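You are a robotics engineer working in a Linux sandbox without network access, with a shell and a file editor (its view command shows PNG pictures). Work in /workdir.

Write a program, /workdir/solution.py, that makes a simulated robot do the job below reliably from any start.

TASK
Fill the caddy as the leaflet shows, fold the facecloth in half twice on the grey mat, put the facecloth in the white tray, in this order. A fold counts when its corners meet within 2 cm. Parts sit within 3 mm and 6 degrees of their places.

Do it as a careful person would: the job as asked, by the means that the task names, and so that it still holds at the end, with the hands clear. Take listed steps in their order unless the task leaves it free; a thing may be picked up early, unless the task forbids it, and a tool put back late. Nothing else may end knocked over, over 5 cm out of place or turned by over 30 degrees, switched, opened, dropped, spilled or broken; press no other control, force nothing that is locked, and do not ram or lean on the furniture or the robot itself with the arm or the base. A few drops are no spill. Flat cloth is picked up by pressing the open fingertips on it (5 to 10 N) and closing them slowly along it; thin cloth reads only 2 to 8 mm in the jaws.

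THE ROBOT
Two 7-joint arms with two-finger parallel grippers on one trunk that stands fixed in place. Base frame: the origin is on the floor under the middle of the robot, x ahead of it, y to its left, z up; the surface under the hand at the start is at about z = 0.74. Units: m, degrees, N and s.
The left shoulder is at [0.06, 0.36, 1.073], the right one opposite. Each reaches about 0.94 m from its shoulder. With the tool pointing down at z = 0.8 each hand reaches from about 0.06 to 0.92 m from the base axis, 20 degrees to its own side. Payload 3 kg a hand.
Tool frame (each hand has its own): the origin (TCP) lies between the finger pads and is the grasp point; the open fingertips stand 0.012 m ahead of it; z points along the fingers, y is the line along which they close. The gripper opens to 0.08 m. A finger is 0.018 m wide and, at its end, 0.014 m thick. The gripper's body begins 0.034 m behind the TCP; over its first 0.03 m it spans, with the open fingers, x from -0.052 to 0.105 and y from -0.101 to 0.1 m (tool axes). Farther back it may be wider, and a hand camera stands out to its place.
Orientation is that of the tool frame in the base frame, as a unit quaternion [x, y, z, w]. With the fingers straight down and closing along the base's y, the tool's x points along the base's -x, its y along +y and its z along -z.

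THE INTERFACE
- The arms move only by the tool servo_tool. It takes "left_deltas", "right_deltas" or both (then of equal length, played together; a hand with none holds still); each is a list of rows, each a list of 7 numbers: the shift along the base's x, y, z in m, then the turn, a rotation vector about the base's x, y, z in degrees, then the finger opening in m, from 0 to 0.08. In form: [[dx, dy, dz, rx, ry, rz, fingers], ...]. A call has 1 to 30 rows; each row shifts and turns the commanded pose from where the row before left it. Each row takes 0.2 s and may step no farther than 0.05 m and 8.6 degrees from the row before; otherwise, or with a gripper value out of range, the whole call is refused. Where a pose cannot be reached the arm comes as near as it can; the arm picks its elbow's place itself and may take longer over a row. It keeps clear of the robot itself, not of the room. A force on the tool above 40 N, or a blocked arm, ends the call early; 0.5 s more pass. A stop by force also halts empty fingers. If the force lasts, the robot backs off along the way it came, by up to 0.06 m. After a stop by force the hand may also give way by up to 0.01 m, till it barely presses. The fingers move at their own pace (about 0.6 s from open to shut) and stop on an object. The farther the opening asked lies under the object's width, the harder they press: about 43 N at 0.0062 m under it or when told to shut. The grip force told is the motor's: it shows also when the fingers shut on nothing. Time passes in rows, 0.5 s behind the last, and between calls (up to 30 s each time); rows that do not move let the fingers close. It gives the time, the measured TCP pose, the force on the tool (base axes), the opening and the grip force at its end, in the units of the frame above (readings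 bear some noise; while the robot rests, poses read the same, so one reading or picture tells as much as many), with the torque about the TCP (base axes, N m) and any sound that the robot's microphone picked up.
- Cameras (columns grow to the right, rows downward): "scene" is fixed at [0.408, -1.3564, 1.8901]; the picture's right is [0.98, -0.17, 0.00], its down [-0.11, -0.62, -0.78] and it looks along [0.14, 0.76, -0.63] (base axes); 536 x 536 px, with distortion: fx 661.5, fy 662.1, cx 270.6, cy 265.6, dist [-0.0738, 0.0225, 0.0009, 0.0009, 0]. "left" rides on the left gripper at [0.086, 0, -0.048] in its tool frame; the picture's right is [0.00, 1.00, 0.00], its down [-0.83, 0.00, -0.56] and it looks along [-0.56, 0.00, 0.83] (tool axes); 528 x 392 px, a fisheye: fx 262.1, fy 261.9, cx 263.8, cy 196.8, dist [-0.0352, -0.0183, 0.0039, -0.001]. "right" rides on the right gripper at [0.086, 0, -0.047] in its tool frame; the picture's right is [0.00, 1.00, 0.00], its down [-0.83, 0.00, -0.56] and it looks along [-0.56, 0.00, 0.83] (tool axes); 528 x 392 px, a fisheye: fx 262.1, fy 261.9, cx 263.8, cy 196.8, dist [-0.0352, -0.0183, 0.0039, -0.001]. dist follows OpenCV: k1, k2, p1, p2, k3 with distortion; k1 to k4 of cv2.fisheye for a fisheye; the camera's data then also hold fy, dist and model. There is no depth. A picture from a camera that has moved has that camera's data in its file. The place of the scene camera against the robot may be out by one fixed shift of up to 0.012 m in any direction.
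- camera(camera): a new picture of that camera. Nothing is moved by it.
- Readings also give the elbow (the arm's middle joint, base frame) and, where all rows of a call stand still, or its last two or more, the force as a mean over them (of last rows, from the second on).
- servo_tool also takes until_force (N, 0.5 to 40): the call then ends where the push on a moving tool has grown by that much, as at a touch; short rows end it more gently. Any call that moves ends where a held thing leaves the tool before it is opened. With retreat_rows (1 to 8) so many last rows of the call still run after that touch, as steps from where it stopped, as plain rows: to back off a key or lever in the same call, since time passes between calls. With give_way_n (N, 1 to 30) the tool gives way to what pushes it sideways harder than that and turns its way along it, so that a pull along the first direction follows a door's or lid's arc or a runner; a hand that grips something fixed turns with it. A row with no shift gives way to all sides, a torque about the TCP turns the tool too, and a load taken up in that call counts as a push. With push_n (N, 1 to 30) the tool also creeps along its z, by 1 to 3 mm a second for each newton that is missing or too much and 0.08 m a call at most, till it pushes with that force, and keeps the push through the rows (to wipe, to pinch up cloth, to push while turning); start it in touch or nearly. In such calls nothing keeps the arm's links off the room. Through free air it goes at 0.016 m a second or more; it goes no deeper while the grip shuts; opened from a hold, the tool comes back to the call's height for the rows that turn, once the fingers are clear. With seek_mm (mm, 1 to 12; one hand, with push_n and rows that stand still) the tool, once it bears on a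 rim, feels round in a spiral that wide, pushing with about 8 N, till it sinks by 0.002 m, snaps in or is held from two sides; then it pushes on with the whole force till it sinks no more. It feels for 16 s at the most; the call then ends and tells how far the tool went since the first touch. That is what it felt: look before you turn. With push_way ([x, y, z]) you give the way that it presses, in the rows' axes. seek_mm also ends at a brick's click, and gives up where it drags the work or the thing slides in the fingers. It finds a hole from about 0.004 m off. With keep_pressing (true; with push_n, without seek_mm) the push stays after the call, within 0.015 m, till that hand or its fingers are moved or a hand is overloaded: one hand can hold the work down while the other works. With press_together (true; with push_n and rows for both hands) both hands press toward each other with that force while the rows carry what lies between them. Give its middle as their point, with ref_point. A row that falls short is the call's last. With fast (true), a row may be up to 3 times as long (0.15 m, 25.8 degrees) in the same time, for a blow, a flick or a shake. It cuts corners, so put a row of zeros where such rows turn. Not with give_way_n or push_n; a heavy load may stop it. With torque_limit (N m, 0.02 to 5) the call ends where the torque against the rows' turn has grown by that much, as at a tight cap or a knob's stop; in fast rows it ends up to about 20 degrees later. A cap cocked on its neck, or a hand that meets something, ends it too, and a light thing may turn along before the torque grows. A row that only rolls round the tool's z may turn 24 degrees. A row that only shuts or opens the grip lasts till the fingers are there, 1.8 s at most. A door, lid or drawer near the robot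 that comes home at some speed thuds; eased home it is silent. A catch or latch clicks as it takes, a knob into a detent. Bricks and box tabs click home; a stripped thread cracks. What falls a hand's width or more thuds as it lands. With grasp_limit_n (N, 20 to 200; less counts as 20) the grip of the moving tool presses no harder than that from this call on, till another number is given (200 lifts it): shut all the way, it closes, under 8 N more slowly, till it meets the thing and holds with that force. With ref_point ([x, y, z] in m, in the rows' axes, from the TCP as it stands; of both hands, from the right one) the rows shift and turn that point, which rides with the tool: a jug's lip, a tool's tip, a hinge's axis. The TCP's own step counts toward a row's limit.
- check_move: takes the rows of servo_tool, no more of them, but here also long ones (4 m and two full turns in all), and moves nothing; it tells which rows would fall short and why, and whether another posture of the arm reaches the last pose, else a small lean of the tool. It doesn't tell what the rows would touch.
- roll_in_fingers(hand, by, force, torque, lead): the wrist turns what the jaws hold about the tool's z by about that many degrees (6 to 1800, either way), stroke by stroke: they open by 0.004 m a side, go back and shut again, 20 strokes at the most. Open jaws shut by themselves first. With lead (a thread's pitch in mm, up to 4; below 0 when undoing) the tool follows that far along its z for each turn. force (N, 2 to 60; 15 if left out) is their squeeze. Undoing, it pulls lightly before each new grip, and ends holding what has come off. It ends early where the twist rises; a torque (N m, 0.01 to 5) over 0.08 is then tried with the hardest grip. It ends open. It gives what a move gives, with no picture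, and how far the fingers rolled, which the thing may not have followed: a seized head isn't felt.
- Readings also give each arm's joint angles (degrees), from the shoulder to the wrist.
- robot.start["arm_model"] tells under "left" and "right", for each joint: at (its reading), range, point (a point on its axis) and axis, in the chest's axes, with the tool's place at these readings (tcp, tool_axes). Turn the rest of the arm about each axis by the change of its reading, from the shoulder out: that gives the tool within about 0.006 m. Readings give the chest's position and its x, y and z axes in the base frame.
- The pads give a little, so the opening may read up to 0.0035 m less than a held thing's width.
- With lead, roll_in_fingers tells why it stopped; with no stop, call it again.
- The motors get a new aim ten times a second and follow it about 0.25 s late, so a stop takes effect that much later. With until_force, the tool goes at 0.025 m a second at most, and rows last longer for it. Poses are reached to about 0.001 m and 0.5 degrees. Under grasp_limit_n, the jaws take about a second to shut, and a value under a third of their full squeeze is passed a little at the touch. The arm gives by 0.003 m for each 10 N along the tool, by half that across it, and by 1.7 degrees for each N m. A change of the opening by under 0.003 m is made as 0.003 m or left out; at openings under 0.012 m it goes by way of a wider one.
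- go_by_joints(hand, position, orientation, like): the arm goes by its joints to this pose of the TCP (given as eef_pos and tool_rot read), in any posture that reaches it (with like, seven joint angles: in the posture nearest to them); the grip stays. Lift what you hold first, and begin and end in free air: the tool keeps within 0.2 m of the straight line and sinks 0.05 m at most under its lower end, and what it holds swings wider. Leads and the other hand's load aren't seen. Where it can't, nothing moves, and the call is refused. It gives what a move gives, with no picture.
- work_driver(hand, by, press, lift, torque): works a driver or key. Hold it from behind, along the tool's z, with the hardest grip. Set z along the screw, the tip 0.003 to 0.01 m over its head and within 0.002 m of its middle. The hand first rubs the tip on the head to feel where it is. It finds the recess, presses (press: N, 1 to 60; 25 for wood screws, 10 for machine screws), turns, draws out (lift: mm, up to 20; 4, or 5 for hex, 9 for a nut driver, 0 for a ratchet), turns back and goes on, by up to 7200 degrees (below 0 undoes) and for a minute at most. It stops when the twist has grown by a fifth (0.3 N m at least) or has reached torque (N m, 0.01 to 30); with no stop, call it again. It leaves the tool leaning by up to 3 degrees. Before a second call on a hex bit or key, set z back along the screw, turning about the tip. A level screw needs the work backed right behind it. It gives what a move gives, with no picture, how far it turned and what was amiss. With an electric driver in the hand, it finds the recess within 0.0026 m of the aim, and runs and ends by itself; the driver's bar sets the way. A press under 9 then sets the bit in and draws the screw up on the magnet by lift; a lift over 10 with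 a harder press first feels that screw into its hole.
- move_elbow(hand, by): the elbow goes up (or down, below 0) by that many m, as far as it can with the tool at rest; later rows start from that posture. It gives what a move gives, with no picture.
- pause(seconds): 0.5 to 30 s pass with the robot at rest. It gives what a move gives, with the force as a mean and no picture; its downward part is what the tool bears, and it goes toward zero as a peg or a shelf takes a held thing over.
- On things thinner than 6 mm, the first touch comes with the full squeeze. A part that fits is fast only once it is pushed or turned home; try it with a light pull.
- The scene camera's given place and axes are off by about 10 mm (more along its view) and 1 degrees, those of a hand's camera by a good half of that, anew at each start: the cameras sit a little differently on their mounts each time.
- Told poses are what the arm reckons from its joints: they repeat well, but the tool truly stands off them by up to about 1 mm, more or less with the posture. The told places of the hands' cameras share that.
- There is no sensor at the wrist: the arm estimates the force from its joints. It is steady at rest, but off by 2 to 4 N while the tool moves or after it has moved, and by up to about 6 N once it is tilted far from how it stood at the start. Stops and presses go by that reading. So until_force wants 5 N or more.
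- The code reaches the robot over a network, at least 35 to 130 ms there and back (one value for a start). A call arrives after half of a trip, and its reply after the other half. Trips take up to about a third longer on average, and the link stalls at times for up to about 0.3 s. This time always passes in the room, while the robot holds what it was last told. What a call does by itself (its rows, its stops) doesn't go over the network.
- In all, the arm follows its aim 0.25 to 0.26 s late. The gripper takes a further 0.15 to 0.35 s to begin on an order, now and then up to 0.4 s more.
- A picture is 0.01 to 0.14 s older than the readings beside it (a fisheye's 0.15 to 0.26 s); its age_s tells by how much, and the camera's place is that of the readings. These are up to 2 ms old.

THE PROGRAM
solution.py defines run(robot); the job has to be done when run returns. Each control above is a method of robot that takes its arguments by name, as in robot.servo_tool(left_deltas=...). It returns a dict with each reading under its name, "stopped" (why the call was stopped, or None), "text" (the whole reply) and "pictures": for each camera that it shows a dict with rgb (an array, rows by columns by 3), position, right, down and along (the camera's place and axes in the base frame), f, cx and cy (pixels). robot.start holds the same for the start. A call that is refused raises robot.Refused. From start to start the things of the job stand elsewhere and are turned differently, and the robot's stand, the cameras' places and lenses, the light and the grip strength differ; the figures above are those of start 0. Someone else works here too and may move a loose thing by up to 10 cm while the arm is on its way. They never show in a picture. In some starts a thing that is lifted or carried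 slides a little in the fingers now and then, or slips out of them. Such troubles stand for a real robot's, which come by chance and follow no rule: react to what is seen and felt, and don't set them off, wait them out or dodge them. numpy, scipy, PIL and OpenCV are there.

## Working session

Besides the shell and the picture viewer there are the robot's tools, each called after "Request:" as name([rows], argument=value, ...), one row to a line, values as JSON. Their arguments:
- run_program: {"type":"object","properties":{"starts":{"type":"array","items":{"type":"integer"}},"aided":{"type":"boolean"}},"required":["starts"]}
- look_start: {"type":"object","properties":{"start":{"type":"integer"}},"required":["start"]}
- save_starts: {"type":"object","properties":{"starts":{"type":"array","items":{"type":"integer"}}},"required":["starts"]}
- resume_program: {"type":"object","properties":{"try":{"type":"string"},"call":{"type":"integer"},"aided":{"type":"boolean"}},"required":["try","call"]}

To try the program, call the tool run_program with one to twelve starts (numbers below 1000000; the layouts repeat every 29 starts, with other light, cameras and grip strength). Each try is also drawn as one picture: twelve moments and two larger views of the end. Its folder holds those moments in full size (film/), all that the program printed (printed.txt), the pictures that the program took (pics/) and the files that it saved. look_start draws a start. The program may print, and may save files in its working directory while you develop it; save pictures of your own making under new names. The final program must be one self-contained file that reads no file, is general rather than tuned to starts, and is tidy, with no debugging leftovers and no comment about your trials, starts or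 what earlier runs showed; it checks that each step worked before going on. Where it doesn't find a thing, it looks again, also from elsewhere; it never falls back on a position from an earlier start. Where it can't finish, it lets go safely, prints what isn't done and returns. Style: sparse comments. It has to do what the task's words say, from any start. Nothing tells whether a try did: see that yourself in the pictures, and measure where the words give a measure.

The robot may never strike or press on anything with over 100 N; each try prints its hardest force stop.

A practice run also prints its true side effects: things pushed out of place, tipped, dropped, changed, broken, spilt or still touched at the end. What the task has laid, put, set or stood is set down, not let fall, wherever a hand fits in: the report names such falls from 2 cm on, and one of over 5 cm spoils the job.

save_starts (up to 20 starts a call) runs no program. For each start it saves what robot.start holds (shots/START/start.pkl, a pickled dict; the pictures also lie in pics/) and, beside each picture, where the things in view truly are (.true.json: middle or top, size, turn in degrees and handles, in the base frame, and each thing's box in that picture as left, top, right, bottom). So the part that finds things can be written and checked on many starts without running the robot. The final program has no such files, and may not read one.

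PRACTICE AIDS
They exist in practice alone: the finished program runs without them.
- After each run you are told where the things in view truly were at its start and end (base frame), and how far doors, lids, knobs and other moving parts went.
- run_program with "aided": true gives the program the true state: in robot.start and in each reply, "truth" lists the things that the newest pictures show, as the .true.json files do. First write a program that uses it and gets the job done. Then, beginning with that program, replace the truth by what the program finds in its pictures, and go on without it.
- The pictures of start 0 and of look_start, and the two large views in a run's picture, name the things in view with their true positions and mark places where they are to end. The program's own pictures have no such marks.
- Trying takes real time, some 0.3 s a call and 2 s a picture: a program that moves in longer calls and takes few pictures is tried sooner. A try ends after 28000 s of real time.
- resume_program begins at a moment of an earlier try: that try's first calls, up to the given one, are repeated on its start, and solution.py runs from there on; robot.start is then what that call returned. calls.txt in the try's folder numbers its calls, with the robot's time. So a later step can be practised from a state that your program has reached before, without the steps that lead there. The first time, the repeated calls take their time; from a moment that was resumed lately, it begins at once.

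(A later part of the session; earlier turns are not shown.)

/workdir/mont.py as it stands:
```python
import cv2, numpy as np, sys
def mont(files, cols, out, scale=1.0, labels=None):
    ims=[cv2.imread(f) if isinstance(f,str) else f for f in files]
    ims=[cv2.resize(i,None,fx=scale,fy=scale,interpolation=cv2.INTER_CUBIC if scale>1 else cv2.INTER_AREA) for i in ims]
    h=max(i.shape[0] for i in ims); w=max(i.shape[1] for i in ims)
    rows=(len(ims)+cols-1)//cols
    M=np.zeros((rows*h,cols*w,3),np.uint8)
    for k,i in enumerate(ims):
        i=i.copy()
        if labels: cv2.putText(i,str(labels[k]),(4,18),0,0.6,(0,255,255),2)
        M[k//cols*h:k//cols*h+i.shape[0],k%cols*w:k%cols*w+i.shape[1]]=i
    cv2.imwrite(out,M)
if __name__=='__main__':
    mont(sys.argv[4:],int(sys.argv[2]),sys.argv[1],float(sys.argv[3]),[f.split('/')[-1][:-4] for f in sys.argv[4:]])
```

View /workdir/v/a.png

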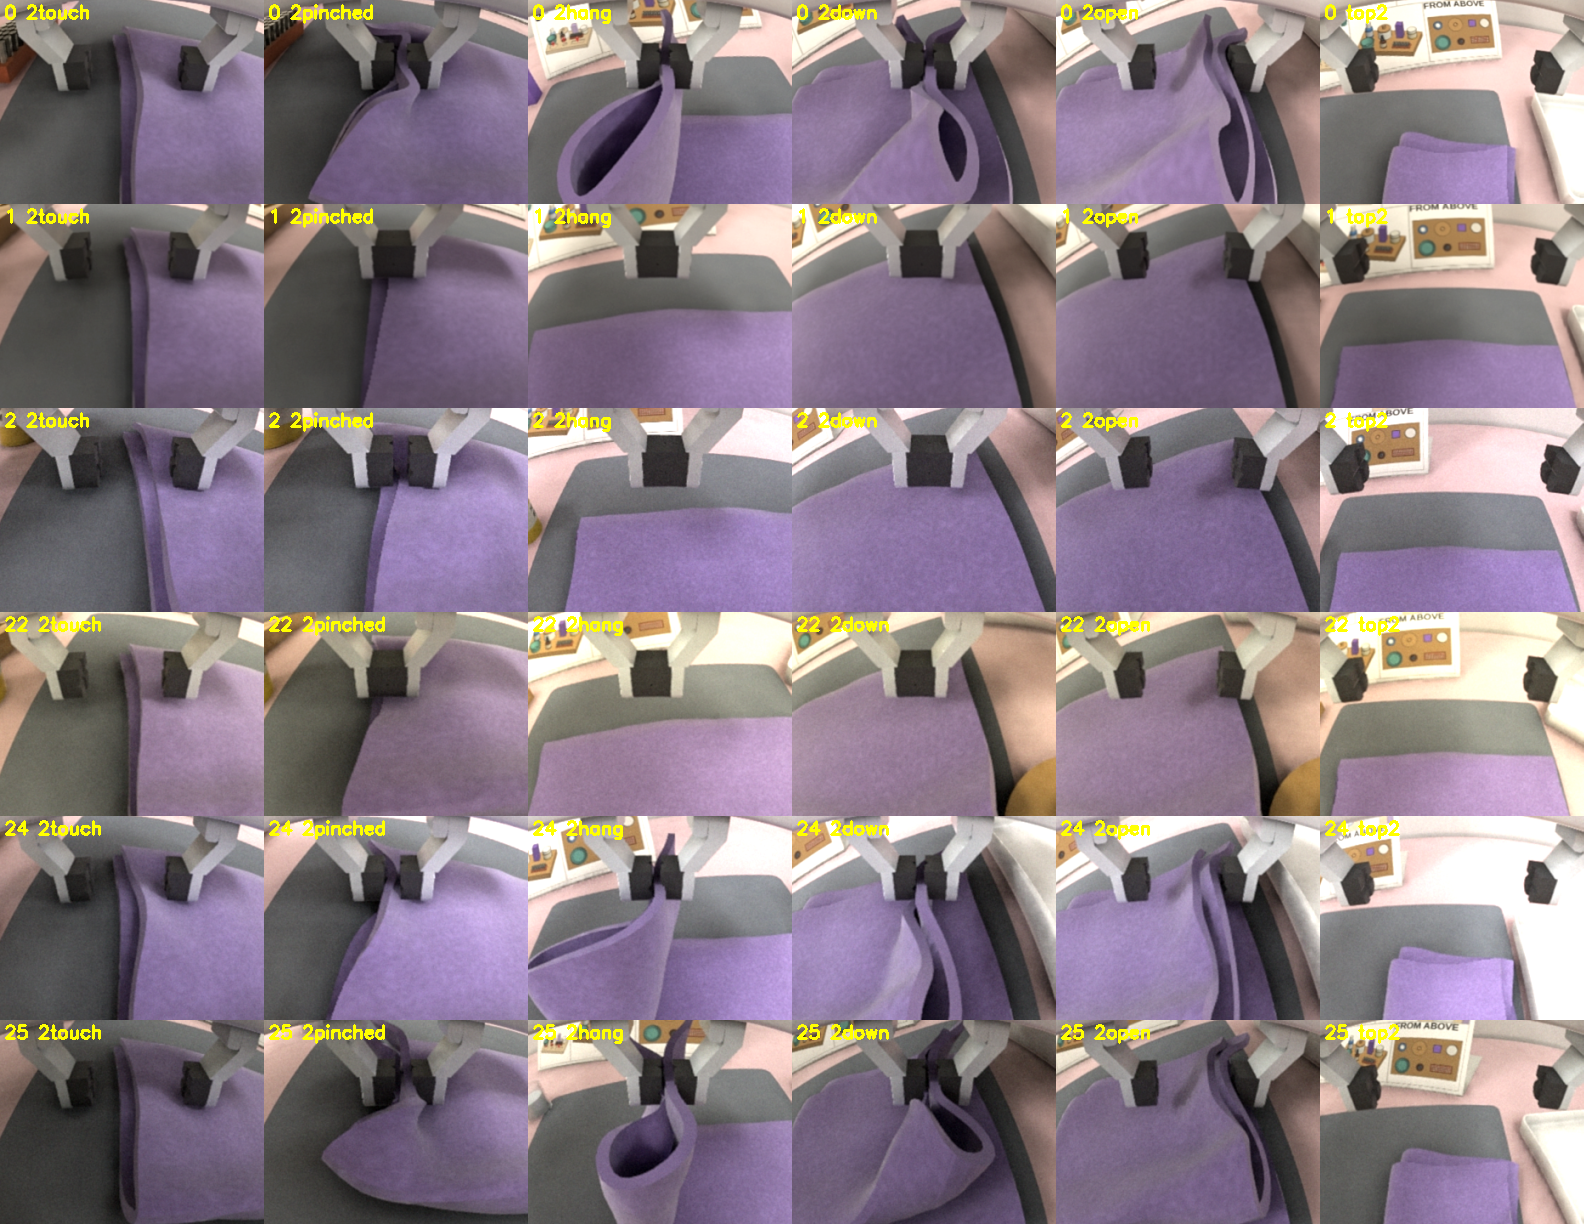

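```bash
cd /workdir; ls; cat xb2.py; cat xkey.py
```

```text
ba.py
cam.py
corr0L.npy
crop.py
mont.py
pics
runs
shots
show.py
showm.py
solution.py
start0
t.py
tab.py
tr.py
trace.py
v
x1.py
x2.py
x3.py
x4.py
x5.py
x6.py
x7.py
xb2.py
xbase.py
xcloth.py
xkey.py
import numpy as np, cv2, pickle, builtins
from scipy.spatial.transform import Rotation as Rot
def print(*a): builtins.print(*a,file=open("out.txt","a"))
HANDS=('left','right'); SIDE={'left':1,'right':-1}
DOWN=Rot.from_quat([0,1,0,0])
def ori(yaw=0,pitch=0,roll=0):
    return Rot.from_euler('ZYX',[yaw,-pitch,roll],degrees=True)*DOWN
def unit(v): return np.asarray(v,float)/np.linalg.norm(v)
def at(p,z): return np.array([p[0],p[1],z])
def stretch(h,p,q):
    z=q.apply([0,0,1]); d=np.asarray(p)-0.207*z-[0.06,0.36*SIDE[h],1.073]
    a=d@z; return np.hypot(a,np.linalg.norm(d-a*z)-0.088)
def lean(h,p,yaw,lo=0):
    for k in range(lo,31):
        if stretch(h,p,ori(yaw,k))<=0.706: return k
    return 30
class R:
    def __init__(s,robot):
        s.r=robot; s.st=robot.start; s.log=[]; s.T={}; s.upd(s.st); s.cmd={}; s.op={}
        for h in HANDS: s.sync(h); s.op[h]=0.0 if s.st[h+'_grip_force']>10 else s.st[h+'_opening']
    def upd(s,a):
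        for t in a.get('truth') or []:
            if isinstance(t,dict): s.T[t['name']]=t
    def meas(s,h): return np.array(s.st[h+'_eef_pos']),Rot.from_quat(s.st[h+'_tool_rot'])
    def sync(s,h): s.cmd[h]=s.meas(h)
    def move(s,paths,step=0.04,rest=0,quiet=False,**k):
        rows={h:[] for h in paths}
        for leg in zip(*paths.values()):
            D={}
            for h,(p,q,o) in zip(paths,leg):
                p0,q0=s.cmd[h]; p=p0 if p is None else np.array(p,float); q=q0 if q is None else q
                if o is not None: s.op[h]=o
                D[h]=(p-p0,(q*q0.inv()).as_rotvec(degrees=True)); s.cmd[h]=(p,q)
            n=int(max(1,*[np.ceil(max(np.linalg.norm(d)/step,np.linalg.norm(v)/8)) for d,v in D.values()]))
            for h,(d,v) in D.items(): rows[h]+=[[*(d/n),*(v/n),min(s.op[h],0.08)]]*n
        for h in paths: rows[h]+=[[0]*6+[min(s.op[h],0.08)]]*rest
        for i in range(0,len(rows[h]),30):
            s.st=s.r.servo_tool(**{h+'_deltas':rows[h][i:i+30] for h in paths},**k)
            if s.st['stopped']: break
        out=''
        for h in paths:
            e=s.meas(h)[0]-s.cmd[h][0]
            out+=f" {h[0]} {np.round(s.cmd[h][0],3)} e{np.round(e*1000,1)} F{s.st[h+'_contact_force']} op{s.st[h+'_opening']} g{s.st[h+'_grip_force']}"
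            if s.st['stopped'] or 'push_n' in k or (np.linalg.norm(e)>0.0015 and abs(s.st[h+'_contact_force'][2])<4.5): s.sync(h)
        if not quiet: print(round(s.st['time'],1),out,(s.st['stopped'] or '')[:70])
        return s.st['stopped']
    def go(s,h,p=None,q=None,op=None,**k): return s.move({h:[(p,q,op)]},**k)
    def pic(s,c,tag=''):
        a=s.r.camera(camera=c); s.upd(a)
        s.log.append(dict(tag=tag,cam=c,pic=a['pictures'][c],st={k:v for k,v in s.st.items() if k not in('pictures','truth')},truth=a.get('truth')))
        pickle.dump(s.log,open('log.pkl','wb'))
        return a['pictures'][c]
def corners(r):
    t=r.T['facecloth']; return np.array(t['own_corners'])[:,:2]
def show(r,tag):
    t=r.T['facecloth']; c=corners(r)
    print('##',tag,np.round(c*1000).astype(int).tolist(),'top',t['top_z'],'open',t['lies_open'],'| pairs',np.round((c[[3,2]]-c[[0,1]])*1000).tolist(),'max',round(1000*max(np.linalg.norm(a-b) for a in c for b in c)))
def quad(r):
    c=corners(r); ce=c.mean(0)
    far=c[c[:,0]>ce[0]]; far=far[np.argsort(-far[:,1])]; near=c[c[:,0]<ce[0]]; near=near[np.argsort(-near[:,1])]
    ex=unit(far.mean(0)-near.mean(0)); ey=np.array([-ex[1],ex[0]]); yaw=np.degrees(np.arctan2(ex[1],ex[0]))
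    return dict(left=far[0],right=far[1]),dict(left=near[0],right=near[1]),ex,ey,yaw
def touch(r,P,Q,w,z=0.766):
    r.move({h:[(at(P[h],0.86),Q[h],w),(at(P[h],z+0.02),None,None)] for h in P})
    r.move({h:[(at(P[h],z),None,None)] for h in P},step=0.01)
def pinch(r,P,Q,w,shift,f=9,n=8,z=0.766):
    touch(r,P,Q,w,z)
    r.move({h:[(None,None,w)]*6 for h in P},push_n=f,push_way=[0,0,-1])
    r.move({h:[(None,None,w)]+[(r.cmd[h][0]+at(shift[h],0)*max(i-1,0)/n,None,w*max(0,1-i/n)) for i in range(1,n+2)]+[(None,None,0)]*3 for h in P},push_n=f,push_way=[0,0,-1])
    r.move({h:[(None,None,0)] for h in P})
def top(r,tag,y=None):
    y=r.T['facecloth']['centre'][1] if y is None else y
    r.move({'left':[(at(r.cmd['left'][0]+[0,0.05,0],0.93),None,None),([0.5,0.38,0.97],ori(0),0.08)],'right':[(at(r.cmd['right'][0],0.93),None,None),([0.64,y,0.93],ori(0),0.08)]},rest=2); r.pic('right',tag); show(r,tag)
def drag(r):
    far,near,ex,ey,yaw=quad(r); m=np.array(r.T['grey mat']['top'][:2])
    c=(sum(far.values())+sum(near.values()))/4; goal=m+[-0.02,-0.03]
    P={h:near[h]+ex*0.035-SIDE[h]*ey*0.035 for h in HANDS}
    E={h:goal+[(P[h]-c)@ex,(P[h]-c)@ey] for h in HANDS}
    print('drag',np.round(goal-c,3),round(yaw,1))
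    touch(r,P,{h:ori(yaw-45*SIDE[h]) for h in P},0.012)
    r.move({h:[(None,None,None)]*6 for h in P},push_n=6)
    r.move({h:[(at(E[h],r.cmd[h][0][2]),ori(-45*SIDE[h]),None)] for h in P},step=0.005,rest=2,push_n=6)
    print('goal',np.round(goal*1000))
def fold1(r,w,ins,sh,short,sweep,land=172,H=0.10):
    far,near,ex,ey,yaw=quad(r)
    d={h:unit(-ex-SIDE[h]*ey) for h in HANDS}
    P={h:far[h]+d[h]*(ins+w/2) for h in HANDS}
    L={h:lean(h,at(P[h],0.755),yaw-45*SIDE[h]) for h in HANDS}; print('lean',L)
    pinch(r,P,{h:ori(yaw-45*SIDE[h],L[h]) for h in P},w,{h:d[h]*sh*w/2 for h in P})
    for h in P: r.pic(h,'pinched')
    show(r,'pinched')
    G={h:r.cmd[h][0][:2] for h in P}; a=short[0]
    E={h:near[h]+ex*short[0]-SIDE[h]*ey*short[1] for h in P}
    ts=[5,15,30,45,60,75,90,105,120,135,150,162,land]
    def way(h,t):
        s=np.sin(np.radians(t)); k=np.clip(t-20,0,140)/140
        return at(G[h]+(E[h]-G[h])*(1-np.cos(np.radians(t)))/2-SIDE[h]*ey*0.008*s**.5,0.757+H*s),ori(yaw-SIDE[h]*(45+k*(84 if h=='left' else 77)),L[h]*(1-k)),0
    if r.move({h:[way(h,t) for t in ts] for h in P},step=0.02,rest=2): return
    for h in P: r.pic(h,'down')
    r.move({h:[(None,None,0.035)] for h in P},rest=3)
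    for h in P: r.pic(h,'open')
    if sweep: r.move({h:[(r.cmd[h][0]+at(unit(-ex+SIDE[h]*ey)*sweep,0.004),None,None)] for h in P},step=0.01)
    r.move({h:[(r.cmd[h][0]+[0,0,0.06],None,None)] for h in P},step=0.02)
KEY={(792, 342): 0, (786, 289): 1, (775, 412): 2, (776, 211): 3, (838, 264): 4, (818, 366): 5, (817, 246): 6, (803, 163): 7, (851, 355): 8, (823, 326): 9, (785, 229): 10, (785, 373): 11, (796, 247): 12, (823, 269): 13, (820, 175): 14, (793, 304): 15, (752, 221): 16, (835, 340): 17, (788, 153): 18, (801, 151): 19, (846, 371): 20, (806, 320): 21, (803, 282): 22, (792, 383): 23, (789, 262): 24, (776, 332): 25, (786, 294): 26, (800, 335): 27, (809, 347): 28}
def layout(r):
    c=np.array(r.T['manicure caddy']['centre'][:2])*1000
    return KEY[min(KEY,key=lambda k:np.linalg.norm(c-k))]
```

```bash
cd /workdir; cat x2.py; echo ------; cat x7.py; echo ------; cat x5.py; echo -----; cat tr.py; echo ----; grep -n "def carry" -A45 runs/016_start24/solution.py
```

```text
def tilt(q,d,a):
    return Rot.from_rotvec(np.radians(a)*np.array([-d[1],d[0],0]))*q
def lay(r,END,Q,d,L,tl,zend,k=1.15,tag='',extra=0.0):
    hs=list(END); ss=np.linspace(L+0.025,zend-0.752,9)
    def way(h,s,e=extra): return at(END[h]-d*((s-ss[-1])*k+e),0.752+s),tilt(Q[h],d,tl*np.clip((L-s)/(L-ss[-1]),0,1)),0
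    if r.move({h:[way(h,ss[0])] for h in hs},step=0.015,rest=3): return
    if tag: r.pic(hs[-1],tag+'hang')
    if r.move({h:[way(h,s) for s in ss[1:]]+[way(h,ss[-1],0)] for h in hs},step=0.012,rest=2): return
    if tag: r.pic(hs[-1],tag+'down')
    r.move({h:[(None,None,0.035)] for h in hs},rest=2)
    r.move({h:[(r.cmd[h][0]+at(d*0.02,0.06),None,None)] for h in hs},step=0.015)
def fold1m(r,w=0.055,ins=0.018,tl=15,bias={'left':0.003,'right':0.006}):
    far,near,ex,ey,yaw=quad(r); m=np.array(r.T['grey mat']['top'][:2])
    P={h:(far[h]+near[h])/2-SIDE[h]*ey*ins+ex*bias[h] for h in HANDS}
    r.move({h:[(at(P[h],0.9),ori(yaw+90*SIDE[h]),w)] for h in P})
    pinch(r,P,{h:ori(yaw+90*SIDE[h]) for h in P},w,{h:[0,0] for h in P})
    if r.move({h:[(at(P[h]-SIDE[h]*ey*0.003,0.90),None,0)] for h in P},step=0.012): return
    half=np.linalg.norm(P['left']-P['right'])/2-0.003
    lay(r,{h:m+[-0.09,SIDE[h]*half] for h in P},{h:ori(90*SIDE[h]) for h in P},np.array([-1.,0]),0.142-w/2,tl,0.772)
def strip(r):
    c=corners(r); ce=np.array(r.T['facecloth']['centre'][:2])
    l=(c[0]+c[3])/2; rr=(c[1]+c[2])/2; ey=unit(l-rr); ex=np.array([ey[1],-ey[0]]); yaw=np.degrees(np.arctan2(ex[1],ex[0]))
    mid=(l+rr)/2
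    return mid-ex*0.068,ex,ey,yaw,np.linalg.norm(l-rr)/2
def fold2m(r,w,dx,dy,extra,tl=15,f=9):
    m=np.array(r.T['grey mat']['top'][:2]); ce,ex,ey,yaw,half=strip(r); h='right'
    P={h:ce+ex*dx+ey*dy}
    pinch(r,P,{h:ori(yaw)},w,{h:[0,0]},f=f,z=0.770)
    r.pic(h,'2pinched')
    if r.move({h:[(at(P[h],0.92),None,0)]},step=0.012): return
    lay(r,{h:m+[-0.03+dx,-0.09]},{h:ori(0)},np.array([0,-1.]),0.16-w/2,tl,0.778,tag='2',extra=extra)
def fold2e(r,w,dx,short,ins=0.008,H=0.10):
    ce,ex,ey,yaw,half=strip(r); h='right'; G=ce+ex*dx+ey*(half-ins-w/2)
    pinch(r,{h:G},{h:ori(yaw)},w,{h:[0,0]},f=8,z=0.770); r.pic(h,'2pinched')
    E=ce+ex*dx-ey*(half-ins-w/2-short)
    def way(t): return at(G+(E-G)*(1-np.cos(np.radians(t)))/2,0.762+H*np.sin(np.radians(t))),None,0
    r.move({h:[way(t) for t in (5,15,30,45,60,75,90)]},step=0.02,rest=1); r.pic(h,'2hang')
    r.move({h:[way(t) for t in (105,120,135,150,162,172)]},step=0.02,rest=2); r.pic(h,'2down')
    r.go(h,op=0.045,rest=3); r.go(h,r.cmd[h][0]+[0,0,0.06],step=0.015)
def carry(r,turn,w=0.078):
    h='right'; ce=np.array(r.T['facecloth']['centre'][:2]); t=r.T['white tray']; tc=np.array(t['centre'][:2])
    pinch(r,{h:ce},{h:ori(turn)},w,{h:[0,0]},f=10,z=0.778,n=10); z=r.cmd[h][0][2]; r.pic(h,'3pinched')
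    if r.go(h,at(ce,0.87),step=0.012,rest=2): return
    r.pic(h,'3hang'); yaw=(t['yaw']+45)%90-45+turn
    L=lean(h,at(tc,0.77),yaw) if turn==0 else 0
    if r.go(h,at(tc,0.87),ori(yaw,L),step=0.02): return
    r.go(h,at(tc,z+0.010),step=0.012,rest=2); r.pic(h,'3down')
    r.move({h:[(None,None,0)]*4},push_n=5,push_way=[0,0,-1])
    r.move({h:[(None,None,o) for o in np.linspace(0.025,w,8)]+[(None,None,w)]*3},push_n=5,push_way=[0,0,-1])
    r.go(h,at(tc,0.85),step=0.015); r.go(h,at(tc-[0.06,0],0.93),ori(0),op=0.08,rest=2); r.pic(h,'top3'); show(r,'top3')
------
def land(r,END,Q,d,Lh,tl,zend,drag=0.09,k=1.05,tag='',hang=False):
    hs=list(END); z1=0.742+Lh-0.02; run=(z1-zend)*k
    pts=[(run+drag,z1+0.04,0),(run,z1,0)]+[(run*(1-t),z1+(zend-z1)*t,tl*t) for t in (.25,.5,.75,1)]
    W=lambda h,p:(at(END[h]-d*p[0],p[1]),tilt(Q[h],d,p[2]),0)
    if r.move({h:[(at(r.cmd[h][0],max(r.cmd[h][0][2],z1+0.04)),Q[h],0),W(h,pts[0])] for h in hs},step=0.025,rest=4): return
    if hang: r.pic(hs[-1],tag[0]+'hang')
    if r.move({h:[W(h,p) for p in pts[1:]] for h in hs},step=0.014,rest=1): return
    r.pic(hs[-1],tag)
def edge(r,END,Q,Lh,tl,zend,tag=''):
    hs=list(END); d=np.array([1.,0]); x0=r.T['grey mat']['top'][0]-0.225; z1=0.742+Lh+0.02
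    if r.move({h:[(at(r.cmd[h][0],max(r.cmd[h][0][2],z1)),None,0),([x0,END[h][1],z1],Q[h],0)] for h in hs},step=0.025,rest=4): return
    if r.move({h:[([x0,END[h][1],0.785],None,0),([x0+0.06,END[h][1],0.785],None,0),(at(END[h],zend),tilt(Q[h],d,tl),0)] for h in hs},step=0.016,rest=1): return
    r.pic(hs[-1],tag)
def release(r,hs,d,op=0.04):
    r.move({h:[(None,None,op)] for h in hs},rest=2)
    r.move({h:[(r.cmd[h][0]+at(d*0.02,0.06),None,None)] for h in hs},step=0.015)
def grab1(r,w,bl,br,ins=0.018):
    far,near,ex,ey,yaw=quad(r)
    P={h:(far[h]+near[h])/2-SIDE[h]*ey*ins+ex*b for h,b in zip(HANDS,(bl,br))}
    r.move({h:[(at(P[h],0.9),ori(yaw+90*SIDE[h]),w)] for h in P})
    pinch(r,P,{h:ori(yaw+90*SIDE[h]) for h in P},w,{h:[0,0] for h in P},n=10)
    r.move({h:[(at(P[h]-SIDE[h]*ey*0.003,0.90),None,0)] for h in P},step=0.012)
    return np.linalg.norm(P['left']-P['right'])/2-0.003
def grab2(r,w,dx,dy,f=9):
    ce,ex,ey,yaw,half=strip(r); h='right'; P={h:ce+ex*dx+ey*dy}
    pinch(r,P,{h:ori(yaw)},w,{h:[0,0]},f=f,z=0.771,n=10)
    r.move({h:[(at(P[h],0.96),None,0)]},step=0.012)
def f1(r,sy=-0.02,bias=(0.003,0.006),w=0.055):
    m=np.array(r.T['grey mat']['top'][:2]); half=grab1(r,w,*bias)
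    lay(r,{h:m+[-0.09,SIDE[h]*half+sy] for h in HANDS},{h:ori(90*SIDE[h]) for h in HANDS},np.array([-1.,0]),0.142-w/2,15,0.772)
def flipv(r,w,dx,beta,ins=0.014,short=0.008,zend=0.783,H=0.10,alpha=0):
    ce,ex,ey,yaw,half=strip(r); h='right'; G=ce+ex*dx+ey*(half-ins); q=ori(yaw-90)
    pinch(r,{h:G},{h:tilt(q,ey,alpha)},w,{h:[0,0]},f=9,z=0.770); r.pic(h,'2pinched')
    E=ce+ex*dx-ey*(half-ins-short)
    def way(t): return at(G+(E-G)*(1-np.cos(np.radians(t)))/2,0.762+(zend-0.762)*t/180+H*np.sin(np.radians(t))),tilt(q,-ey,-alpha+(alpha+beta)*np.clip((t-10)/130,0,1)),0
    r.move({h:[way(t) for t in (5,15,30,45,60,75,90)]},step=0.02,rest=1); r.pic(h,'2hang')
    r.move({h:[way(t) for t in (105,120,135,150,162,172,180)]},step=0.02,rest=2); r.pic(h,'2down'); r.pic('scene','2down')
    r.go(h,op=0.07,rest=3); r.pic(h,'2open'); r.go(h,r.cmd[h][0]+at(-ey*0.04,0.04),step=0.015); top(r,'top2')
def scoop(r,a,s,press,dx=0.01,out=0.006,a2=None,tag='2'):
    ce,ex,ey,yaw,half=strip(r); h='right'; c=corners(r); a2=a if a2 is None else a2
    edge=max((c[0]-ce)@ey,(c[3]-ce)@ey)+0.0025; w=s+out
    def way(op,dz):
        b=a+(a2-a)*(1-op/w); sn,cs=np.sin(np.radians(b)),np.cos(np.radians(b)); o=max(op,0.008)
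        return at(ce+ex*dx+ey*(edge-s+o/2*cs+0.012*sn),0.7405+0.012*cs+(o/2+0.014)*sn+dz),tilt(ori(yaw),ey,b),op
    r.move({h:[way(w,0.09),way(w,0.02)]}); r.move({h:[way(w,-press)]},step=0.006,rest=2); r.pic(h,tag+'touch')
    p=r.cmd[h]=way(w,-press)[:2]
    ops=list(np.arange(w-0.004,0.011,-0.004))+[0]
    r.move({h:[(None,None,ops[0])]+[(*way(o,-press)[:2],n) for o,n in zip(ops,ops[1:]+[0])]},rest=3); r.go(h,op=0); r.pic(h,tag+'pinched')
    r.sync(h); return ce,ex,ey,yaw,half
def flip5(r,sc,short=0.02,tl=20,zend=0.778,H=0.10,op=0.035):
    h='right'; ce,ex,ey,yaw,half=scoop(r,*sc); G=r.cmd[h][0][:2]; c=corners(r)
    E=G-ey*((G-(c[1]+c[2])/2)@ey-short); a=sc[0]
    def way(t): return at(G+(E-G)*(1-np.cos(np.radians(t)))/2,0.758+(zend-0.758)*t/180+H*np.sin(np.radians(t))),tilt(ori(yaw),ey,a-(a+tl)*np.clip((t-10)/130,0,1)),0
    r.move({h:[way(t) for t in (5,15,30,45,60,75,90)]},step=0.02,rest=1); r.pic(h,'2hang')
    r.move({h:[way(t) for t in (105,120,135,150,162,172,180)]},step=0.02,rest=2); r.pic(h,'2down')
    r.go(h,op=op,rest=3); r.pic(h,'2open'); r.go(h,r.cmd[h][0]+at(-ey*0.04,0.04),step=0.012); top(r,'top2')
------
def run(robot):
    r=R(robot)
    V={0:((7,.038,.004,.01),),1:((7,.030,.004,.01),),2:((7,.024,.004,.01),),22:((9,.030,.005,.0,.006,0),),24:((7,.030,.004,.022),),25:((9,.038,.004,.0,.006,0),)}[layout(r)]
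    print('VAR',V)
    f1(r); top(r,'top1'); flip5(r,*V)
-----
import pickle,sys,glob,numpy as np
for d in sorted(glob.glob(f'runs/{int(sys.argv[1]):03d}*')):
    try: L=pickle.load(open(d+'/log.pkl','rb'))
    except Exception: print(d,'no log'); continue
    print(d[5:],*[l.strip()[4:] for l in open(d+'/out.txt') if l.startswith('VAR')])
    for l in L:
        t=[t for t in l['truth'] or [] if t['name']=='facecloth']
        if not t or (sys.argv[2:] and not any(a in l['tag'] for a in sys.argv[2:])): continue
        c=np.array(t[0]['own_corners'])*1000; f=lambda v:'('+','.join(str(int(round(x))) for x in v)+')'
        op=f"op {l['st']['left_opening']*1000:.1f} {l['st']['right_opening']*1000:.1f}" if 'top' not in l['tag'] else f"top {t[0]['top_z']}"
        if l['tag'][0]=='1' or l['tag'][:4]=='top1': print(f"   {l['tag']:8s} L{f(c[3]-c[0])} R{f(c[2]-c[1])} len {l['st']['right_eef_pos'][2]*1000-c[1][2]:.0f}",op)
        else: print(f"   {l['tag']:8s} c2{f(c[2]-c[1])} c0{f(c[0]-c[1])} c3{f(c[3]-c[1])} max {max(np.linalg.norm((a-b)[:2]) for a in c for b in c):.0f} len {l['st']['right_eef_pos'][2]*1000-c[1][2]:.0f}",op)
----
143:def carry(r,turn,w=0.078):
144-    h='right'; ce=np.array(r.T['facecloth']['centre'][:2]); t=r.T['white tray']; tc=np.array(t['centre'][:2])
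145-    pinch(r,{h:ce},{h:ori(turn)},w,{h:[0,0]},f=10,z=0.778,n=10); z=r.cmd[h][0][2]; r.pic(h,'3pinched')
146-    if r.go(h,at(ce,0.87),step=0.012,rest=2): return
147-    r.pic(h,'3hang'); yaw=(t['yaw']+45)%90-45+turn
148-    L=lean(h,at(tc,0.77),yaw) if turn==0 else 0
149-    if r.go(h,at(tc,0.87),ori(yaw,L),step=0.02): return
150-    r.go(h,at(tc,z+0.010),step=0.012,rest=2); r.pic(h,'3down')
151-    r.move({h:[(None,None,0)]*4},push_n=5,push_way=[0,0,-1])
152-    r.move({h:[(None,None,o) for o in np.linspace(0.025,w,8)]+[(None,None,w)]*3},push_n=5,push_way=[0,0,-1])
153-    r.go(h,at(tc,0.85),step=0.015); r.go(h,at(tc-[0.06,0],0.93),ori(0),op=0.08,rest=2); r.pic(h,'top3'); show(r,'top3')
154-def fold2e(r,w,dx,ins,tl,H=0.10,zend=0.778,past=0.0):
155-    ce,ex,ey,yaw,half=strip(r); h='right'; G=ce+ex*dx+ey*(half-ins-w/2)
156-    pinch(r,{h:G},{h:ori(yaw)},w,{h:-ey*w/4},f=9,z=0.770); r.pic(h,'2pinched'); G=r.cmd[h][0][:2]
157-    c1=corners(r)[1]; E=G+ey*((c1-G)@ey+w+ins+0.004-past)
158-    def way(t): return at(G+(E-G)*(1-np.cos(np.radians(t)))/2,0.762+(zend-0.762)*t/180+H*np.sin(np.radians(t))),tilt(ori(yaw),-ey,tl*np.clip((t-45)/120,0,1)),0
159-    r.move({h:[way(t) for t in (5,15,30,45,60,75,90)]},step=0.02,rest=1); r.pic(h,'2hang')
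160-    r.move({h:[way(t) for t in (105,120,135,150,162,172,180)]},step=0.02,rest=2); r.pic(h,'2down')
161-    r.go(h,op=0.045,rest=3); r.go(h,r.cmd[h][0]+at(-ey*0.02,0.06),step=0.015)
162:def carry(r,off,turn,w,w2,f=10,drag=0.0):
163-    h='right'; ce=np.array(r.T['facecloth']['centre'][:2]); t=r.T['white tray']; tc=np.array(t['centre'][:2])
164-    pinch(r,{h:ce+off},{h:ori(turn)},w,{h:[0,0]},f=f,z=0.778,n=10); z=r.cmd[h][0][2]; r.pic(h,'3pinched')
165-    if r.go(h,at(ce+off,0.90),step=0.012,rest=2): return
166-    r.pic(h,'3hang'); ty=(t['yaw']+45)%90-45; o=Rot.from_euler('z',ty,degrees=True).apply([*off,0])[:2]; p=tc+o
167-    L=lean(h,at(p,0.77),ty+turn)
168-    if r.go(h,at(p-o*drag,0.90),ori(ty+turn,L),step=0.02): return
169-    r.move({h:[(at(p-o*drag,0.86),None,None),(at(p,z+0.010),None,None)]},step=0.01,rest=2); r.pic(h,'3down')
170-    r.move({h:[(None,None,0)]*4},push_n=f,push_way=[0,0,-1])
171-    r.move({h:[(None,None,o) for o in np.linspace(0.025,w2,10)]+[(None,None,w2)]*3},push_n=f,push_way=[0,0,-1]); r.pic(h,'3open')
172-    r.go(h,at(p,0.85),step=0.015); r.go(h,at(tc-[0.06,0],0.93),ori(0),op=0.08,rest=2); r.pic(h,'top3'); print('trayyaw',ty); show(r,'top3')
173-def run(robot):
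174-    r=R(robot); k=int(round(r.T['manicure caddy']['centre'][1]*1000))
175-    V={262:((0.0,.016),(.05,.02,.010,20),((0,0),0,.07,.08)),412:((-.003,.019),(.055,.035,.010,20),((.022,-.022),45,.07,.08,10,1.0)),342:((0.002,.014),(.05,.0,.004,20),((.03,-.012),0,.07,.08,10,1.0)),289:((0,.016),(.055,.02,.004,0),((.012,-.03),90,.07,.08,10,1.0)),332:((-.005,.021),(.05,.02,.010,0),((0,0),45,.08,.08))}[k]
176-    print('VAR',V)
177-    fold1m(r,bias=dict(zip(HANDS,V[0]))); top(r,'top1')
178-    fold2e(r,*V[1]); top(r,'top2')
179-    carry(r,np.array(V[2][0]),*V[2][1:])
```

```bash
cd /workdir; cat showm.py; cat crop.py; python3 tr.py 29; python3 tr.py 30; python3 showm.py 30 4 0.75 top1 2hang 2down top2
```

```text
import sys,pickle,cv2,glob; from mont import mont
ims=[];lab=[]
for d in sorted(glob.glob(f'runs/{int(sys.argv[1]):03d}*')):
    try: L=pickle.load(open(d+'/log.pkl','rb'))
    except Exception: continue
    for l in L:
        if any(t in l['tag'] for t in sys.argv[4:]):
            ims.append(cv2.rotate(l['pic']['rgb'][...,::-1].copy(),cv2.ROTATE_180) if l['cam']!='scene' else l['pic']['rgb'][72:464,4:532,::-1].copy()); lab.append(d.split('start')[-1]+' '+l['tag'])
mont(ims,int(sys.argv[2]),'v/a.png',float(sys.argv[3]),lab)
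import pickle,cv2,sys,glob
from mont import mont
ims=[];lab=[]
for d in sorted(glob.glob(f'runs/{int(sys.argv[1]):03d}*')):
    for l in pickle.load(open(f'{d}/log.pkl','rb')):
        if any(t in l['tag'] for t in sys.argv[4:]):
            im=cv2.rotate(l['pic']['rgb'][...,::-1].copy(),cv2.ROTATE_180)[10:250,110:420]; ims.append(cv2.convertScaleAbs(im,alpha=1.5)); lab.append(d.split('start')[1]+' '+l['tag'])
mont(ims,int(sys.argv[2]),'v/a.png',float(sys.argv[3]),lab)
029_start25 (7, 0.038, 0.004) (10, 0.038, 0.003) (5, 0.042, 0.006)
   top1     L(6,-4,6) R(11,-3,5) len 187 top 0.76
   2touch   c2(11,-3,5) c0(-1,302,-1) c3(5,297,5) max 305 len 14 op 80.0 43.2
   2pinched c2(11,-3,5) c0(-14,289,0) c3(-8,292,10) max 296 len 14 op 80.0 7.6
   2up      c2(11,-3,5) c0(-18,278,47) c3(-6,267,65) max 282 len 57 op 80.0 6.4
   2free    c2(11,-3,5) c0(-10,297,-1) c3(1,297,2) max 301 len 93 op 80.0 60.0
   2touch   c2(11,-3,5) c0(-10,297,-1) c3(1,297,2) max 301 len 15 op 80.0 43.2
   2pinched c2(11,-2,5) c0(-18,289,2) c3(-9,289,10) max 292 len 14 op 80.0 7.4
   2up      c2(11,-2,5) c0(-29,280,49) c3(-18,278,52) max 285 len 58 op 80.0 7.2
   2free    c2(10,-3,5) c0(-15,299,-1) c3(-1,297,2) max 303 len 94 op 80.0 60.0
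   2touch   c2(10,-3,5) c0(-15,299,-1) c3(-1,297,2) max 303 len 13 op 80.0 47.6
   2pinched c2(11,-3,5) c0(-27,290,6) c3(-15,292,6) max 296 len 14 op 80.0 6.8
   2up      c2(11,-3,5) c0(-34,276,47) c3(-23,275,47) max 283 len 54 op 80.0 6.4
   2free    c2(11,-3,5) c0(-17,299,-1) c3(1,296,1) max 303 len 93 op 80.0 60.0
030_start0 ((7, 0.038, 0.004, 0.01),)
   top1     L(7,-5,4) R(13,-4,1) len 187 top 0.772
   2touch   c2(13,-4,1) c0(1,302,0) c3(8,297,4) max 306 len 14 op 79.9 43.6
   2pinched c2(14,-4,1) c0(-9,293,3) c3(-5,292,12) max 298 len 14 op 79.9 6.1
   2hang    c2(14,-4,1) c0(-7,162,115) c3(7,137,124) max 167 len 118 op 79.9 4.3
   2down    c2(14,-4,2) c0(-8,29,48) c3(0,-10,35) max 40 len 35 op 79.9 4.3
   2open    c2(14,-4,2) c0(-1,4,38) c3(3,-18,20) max 22 len 35 op 79.9 35.6
   top2     c2(14,-4,2) c0(-2,-3,25) c3(5,-19,10) max 20 len 187 top 0.79
030_start1 ((7, 0.03, 0.004, 0.01),)
   top1     L(5,-4,6) R(12,-4,4) len 185 top 0.76
   2touch   c2(12,-4,4) c0(2,301,-1) c3(7,297,5) max 305 len 19 op 79.9 35.7
   2pinched c2(12,-4,4) c0(2,301,-1) c3(7,296,5) max 305 len 20 op 79.9 0.0
   2hang    c2(12,-4,4) c0(2,301,-1) c3(8,296,5) max 305 len 111 op 79.9 0.0
   2down    c2(12,-4,4) c0(2,301,-1) c3(8,296,5) max 305 len 34 op 79.9 0.0
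   2open    c2(12,-4,4) c0(2,301,-1) c3(8,296,5) max 305 len 34 op 79.9 35.0
   top2     c2(12,-4,4) c0(2,301,-1) c3(8,296,5) max 305 len 186 top 0.76
030_start2 ((7, 0.024, 0.004, 0.01),)
   top1     L(8,-6,5) R(14,-4,2) len 185 top 0.759
   2touch   c2(14,-4,2) c0(2,302,-1) c3(9,297,4) max 306 len 12 op 80.1 30.0
   2pinched c2(14,-4,3) c0(-1,299,-1) c3(4,296,4) max 303 len 13 op 80.1 6.2
   2hang    c2(14,-4,3) c0(0,299,-1) c3(10,295,4) max 303 len 98 op 80.1 0.0
   2down    c2(14,-4,3) c0(0,299,-1) c3(10,295,4) max 303 len 34 op 80.1 0.0
   2open    c2(14,-4,3) c0(0,299,-1) c3(10,295,4) max 303 len 34 op 80.1 35.0
   top2     c2(14,-4,3) c0(0,299,-1) c3(10,295,4) max 303 len 186 top 0.759
030_start22 ((9, 0.03, 0.005, 0.0, 0.006, 0),)
   top1     L(7,-6,5) R(10,-4,4) len 186 top 0.766
   2touch   c2(10,-4,4) c0(-2,302,-1) c3(5,296,4) max 306 len 22 op 79.9 35.9
   2pinched c2(10,-4,4) c0(-4,299,-1) c3(1,295,5) max 303 len 14 op 79.9 0.0
   2hang    c2(10,-4,4) c0(-3,300,-1) c3(3,295,5) max 304 len 114 op 79.9 0.0
   2down    c2(10,-4,4) c0(-3,300,-1) c3(3,295,5) max 304 len 34 op 79.9 0.0
   2open    c2(10,-4,4) c0(-3,300,-1) c3(3,295,5) max 304 len 34 op 79.9 35.1
   top2     c2(10,-4,4) c0(-3,300,-1) c3(3,295,5) max 304 len 186 top 0.766
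030_start24 ((7, 0.03, 0.004, 0.022),)
   top1     L(2,-4,7) R(12,-4,5) len 186 top 0.759
   2touch   c2(12,-3,5) c0(4,302,-1) c3(5,298,6) max 305 len 12 op 79.8 35.9
   2pinched c2(12,-3,5) c0(-3,280,-1) c3(0,290,14) max 293 len 15 op 79.8 7.3
   2hang    c2(11,-3,5) c0(-3,151,102) c3(2,133,119) max 155 len 116 op 79.8 4.4
   2down    c2(11,-3,6) c0(-7,14,24) c3(-3,-4,31) max 25 len 34 op 79.8 4.4
   2open    c2(11,-3,5) c0(-1,9,25) c3(1,-10,25) max 19 len 34 op 79.8 35.4
   top2     c2(11,-4,5) c0(-1,5,20) c3(2,-14,11) max 19 len 187 top 0.779
030_start25 ((9, 0.038, 0.004, 0.0, 0.006, 0),)
   top1     L(2,-4,7) R(11,-4,5) len 186 top 0.766
   2touch   c2(11,-3,5) c0(5,301,-1) c3(7,297,6) max 304 len 14 op 80.0 43.2
   2pinched c2(11,-3,5) c0(-9,293,19) c3(-3,284,31) max 297 len 15 op 80.0 7.2
   2hang    c2(11,-3,5) c0(-9,162,121) c3(-4,117,129) max 166 len 114 op 80.0 5.6
   2down    c2(11,-3,5) c0(-6,3,35) c3(-5,-14,40) max 19 len 34 op 80.0 5.6
   2open    c2(11,-3,5) c0(-1,-4,23) c3(0,-22,22) max 22 len 34 op 80.0 35.6
   top2     c2(11,-3,5) c0(0,-5,18) c3(3,-23,7) max 23 len 186 top 0.778
```

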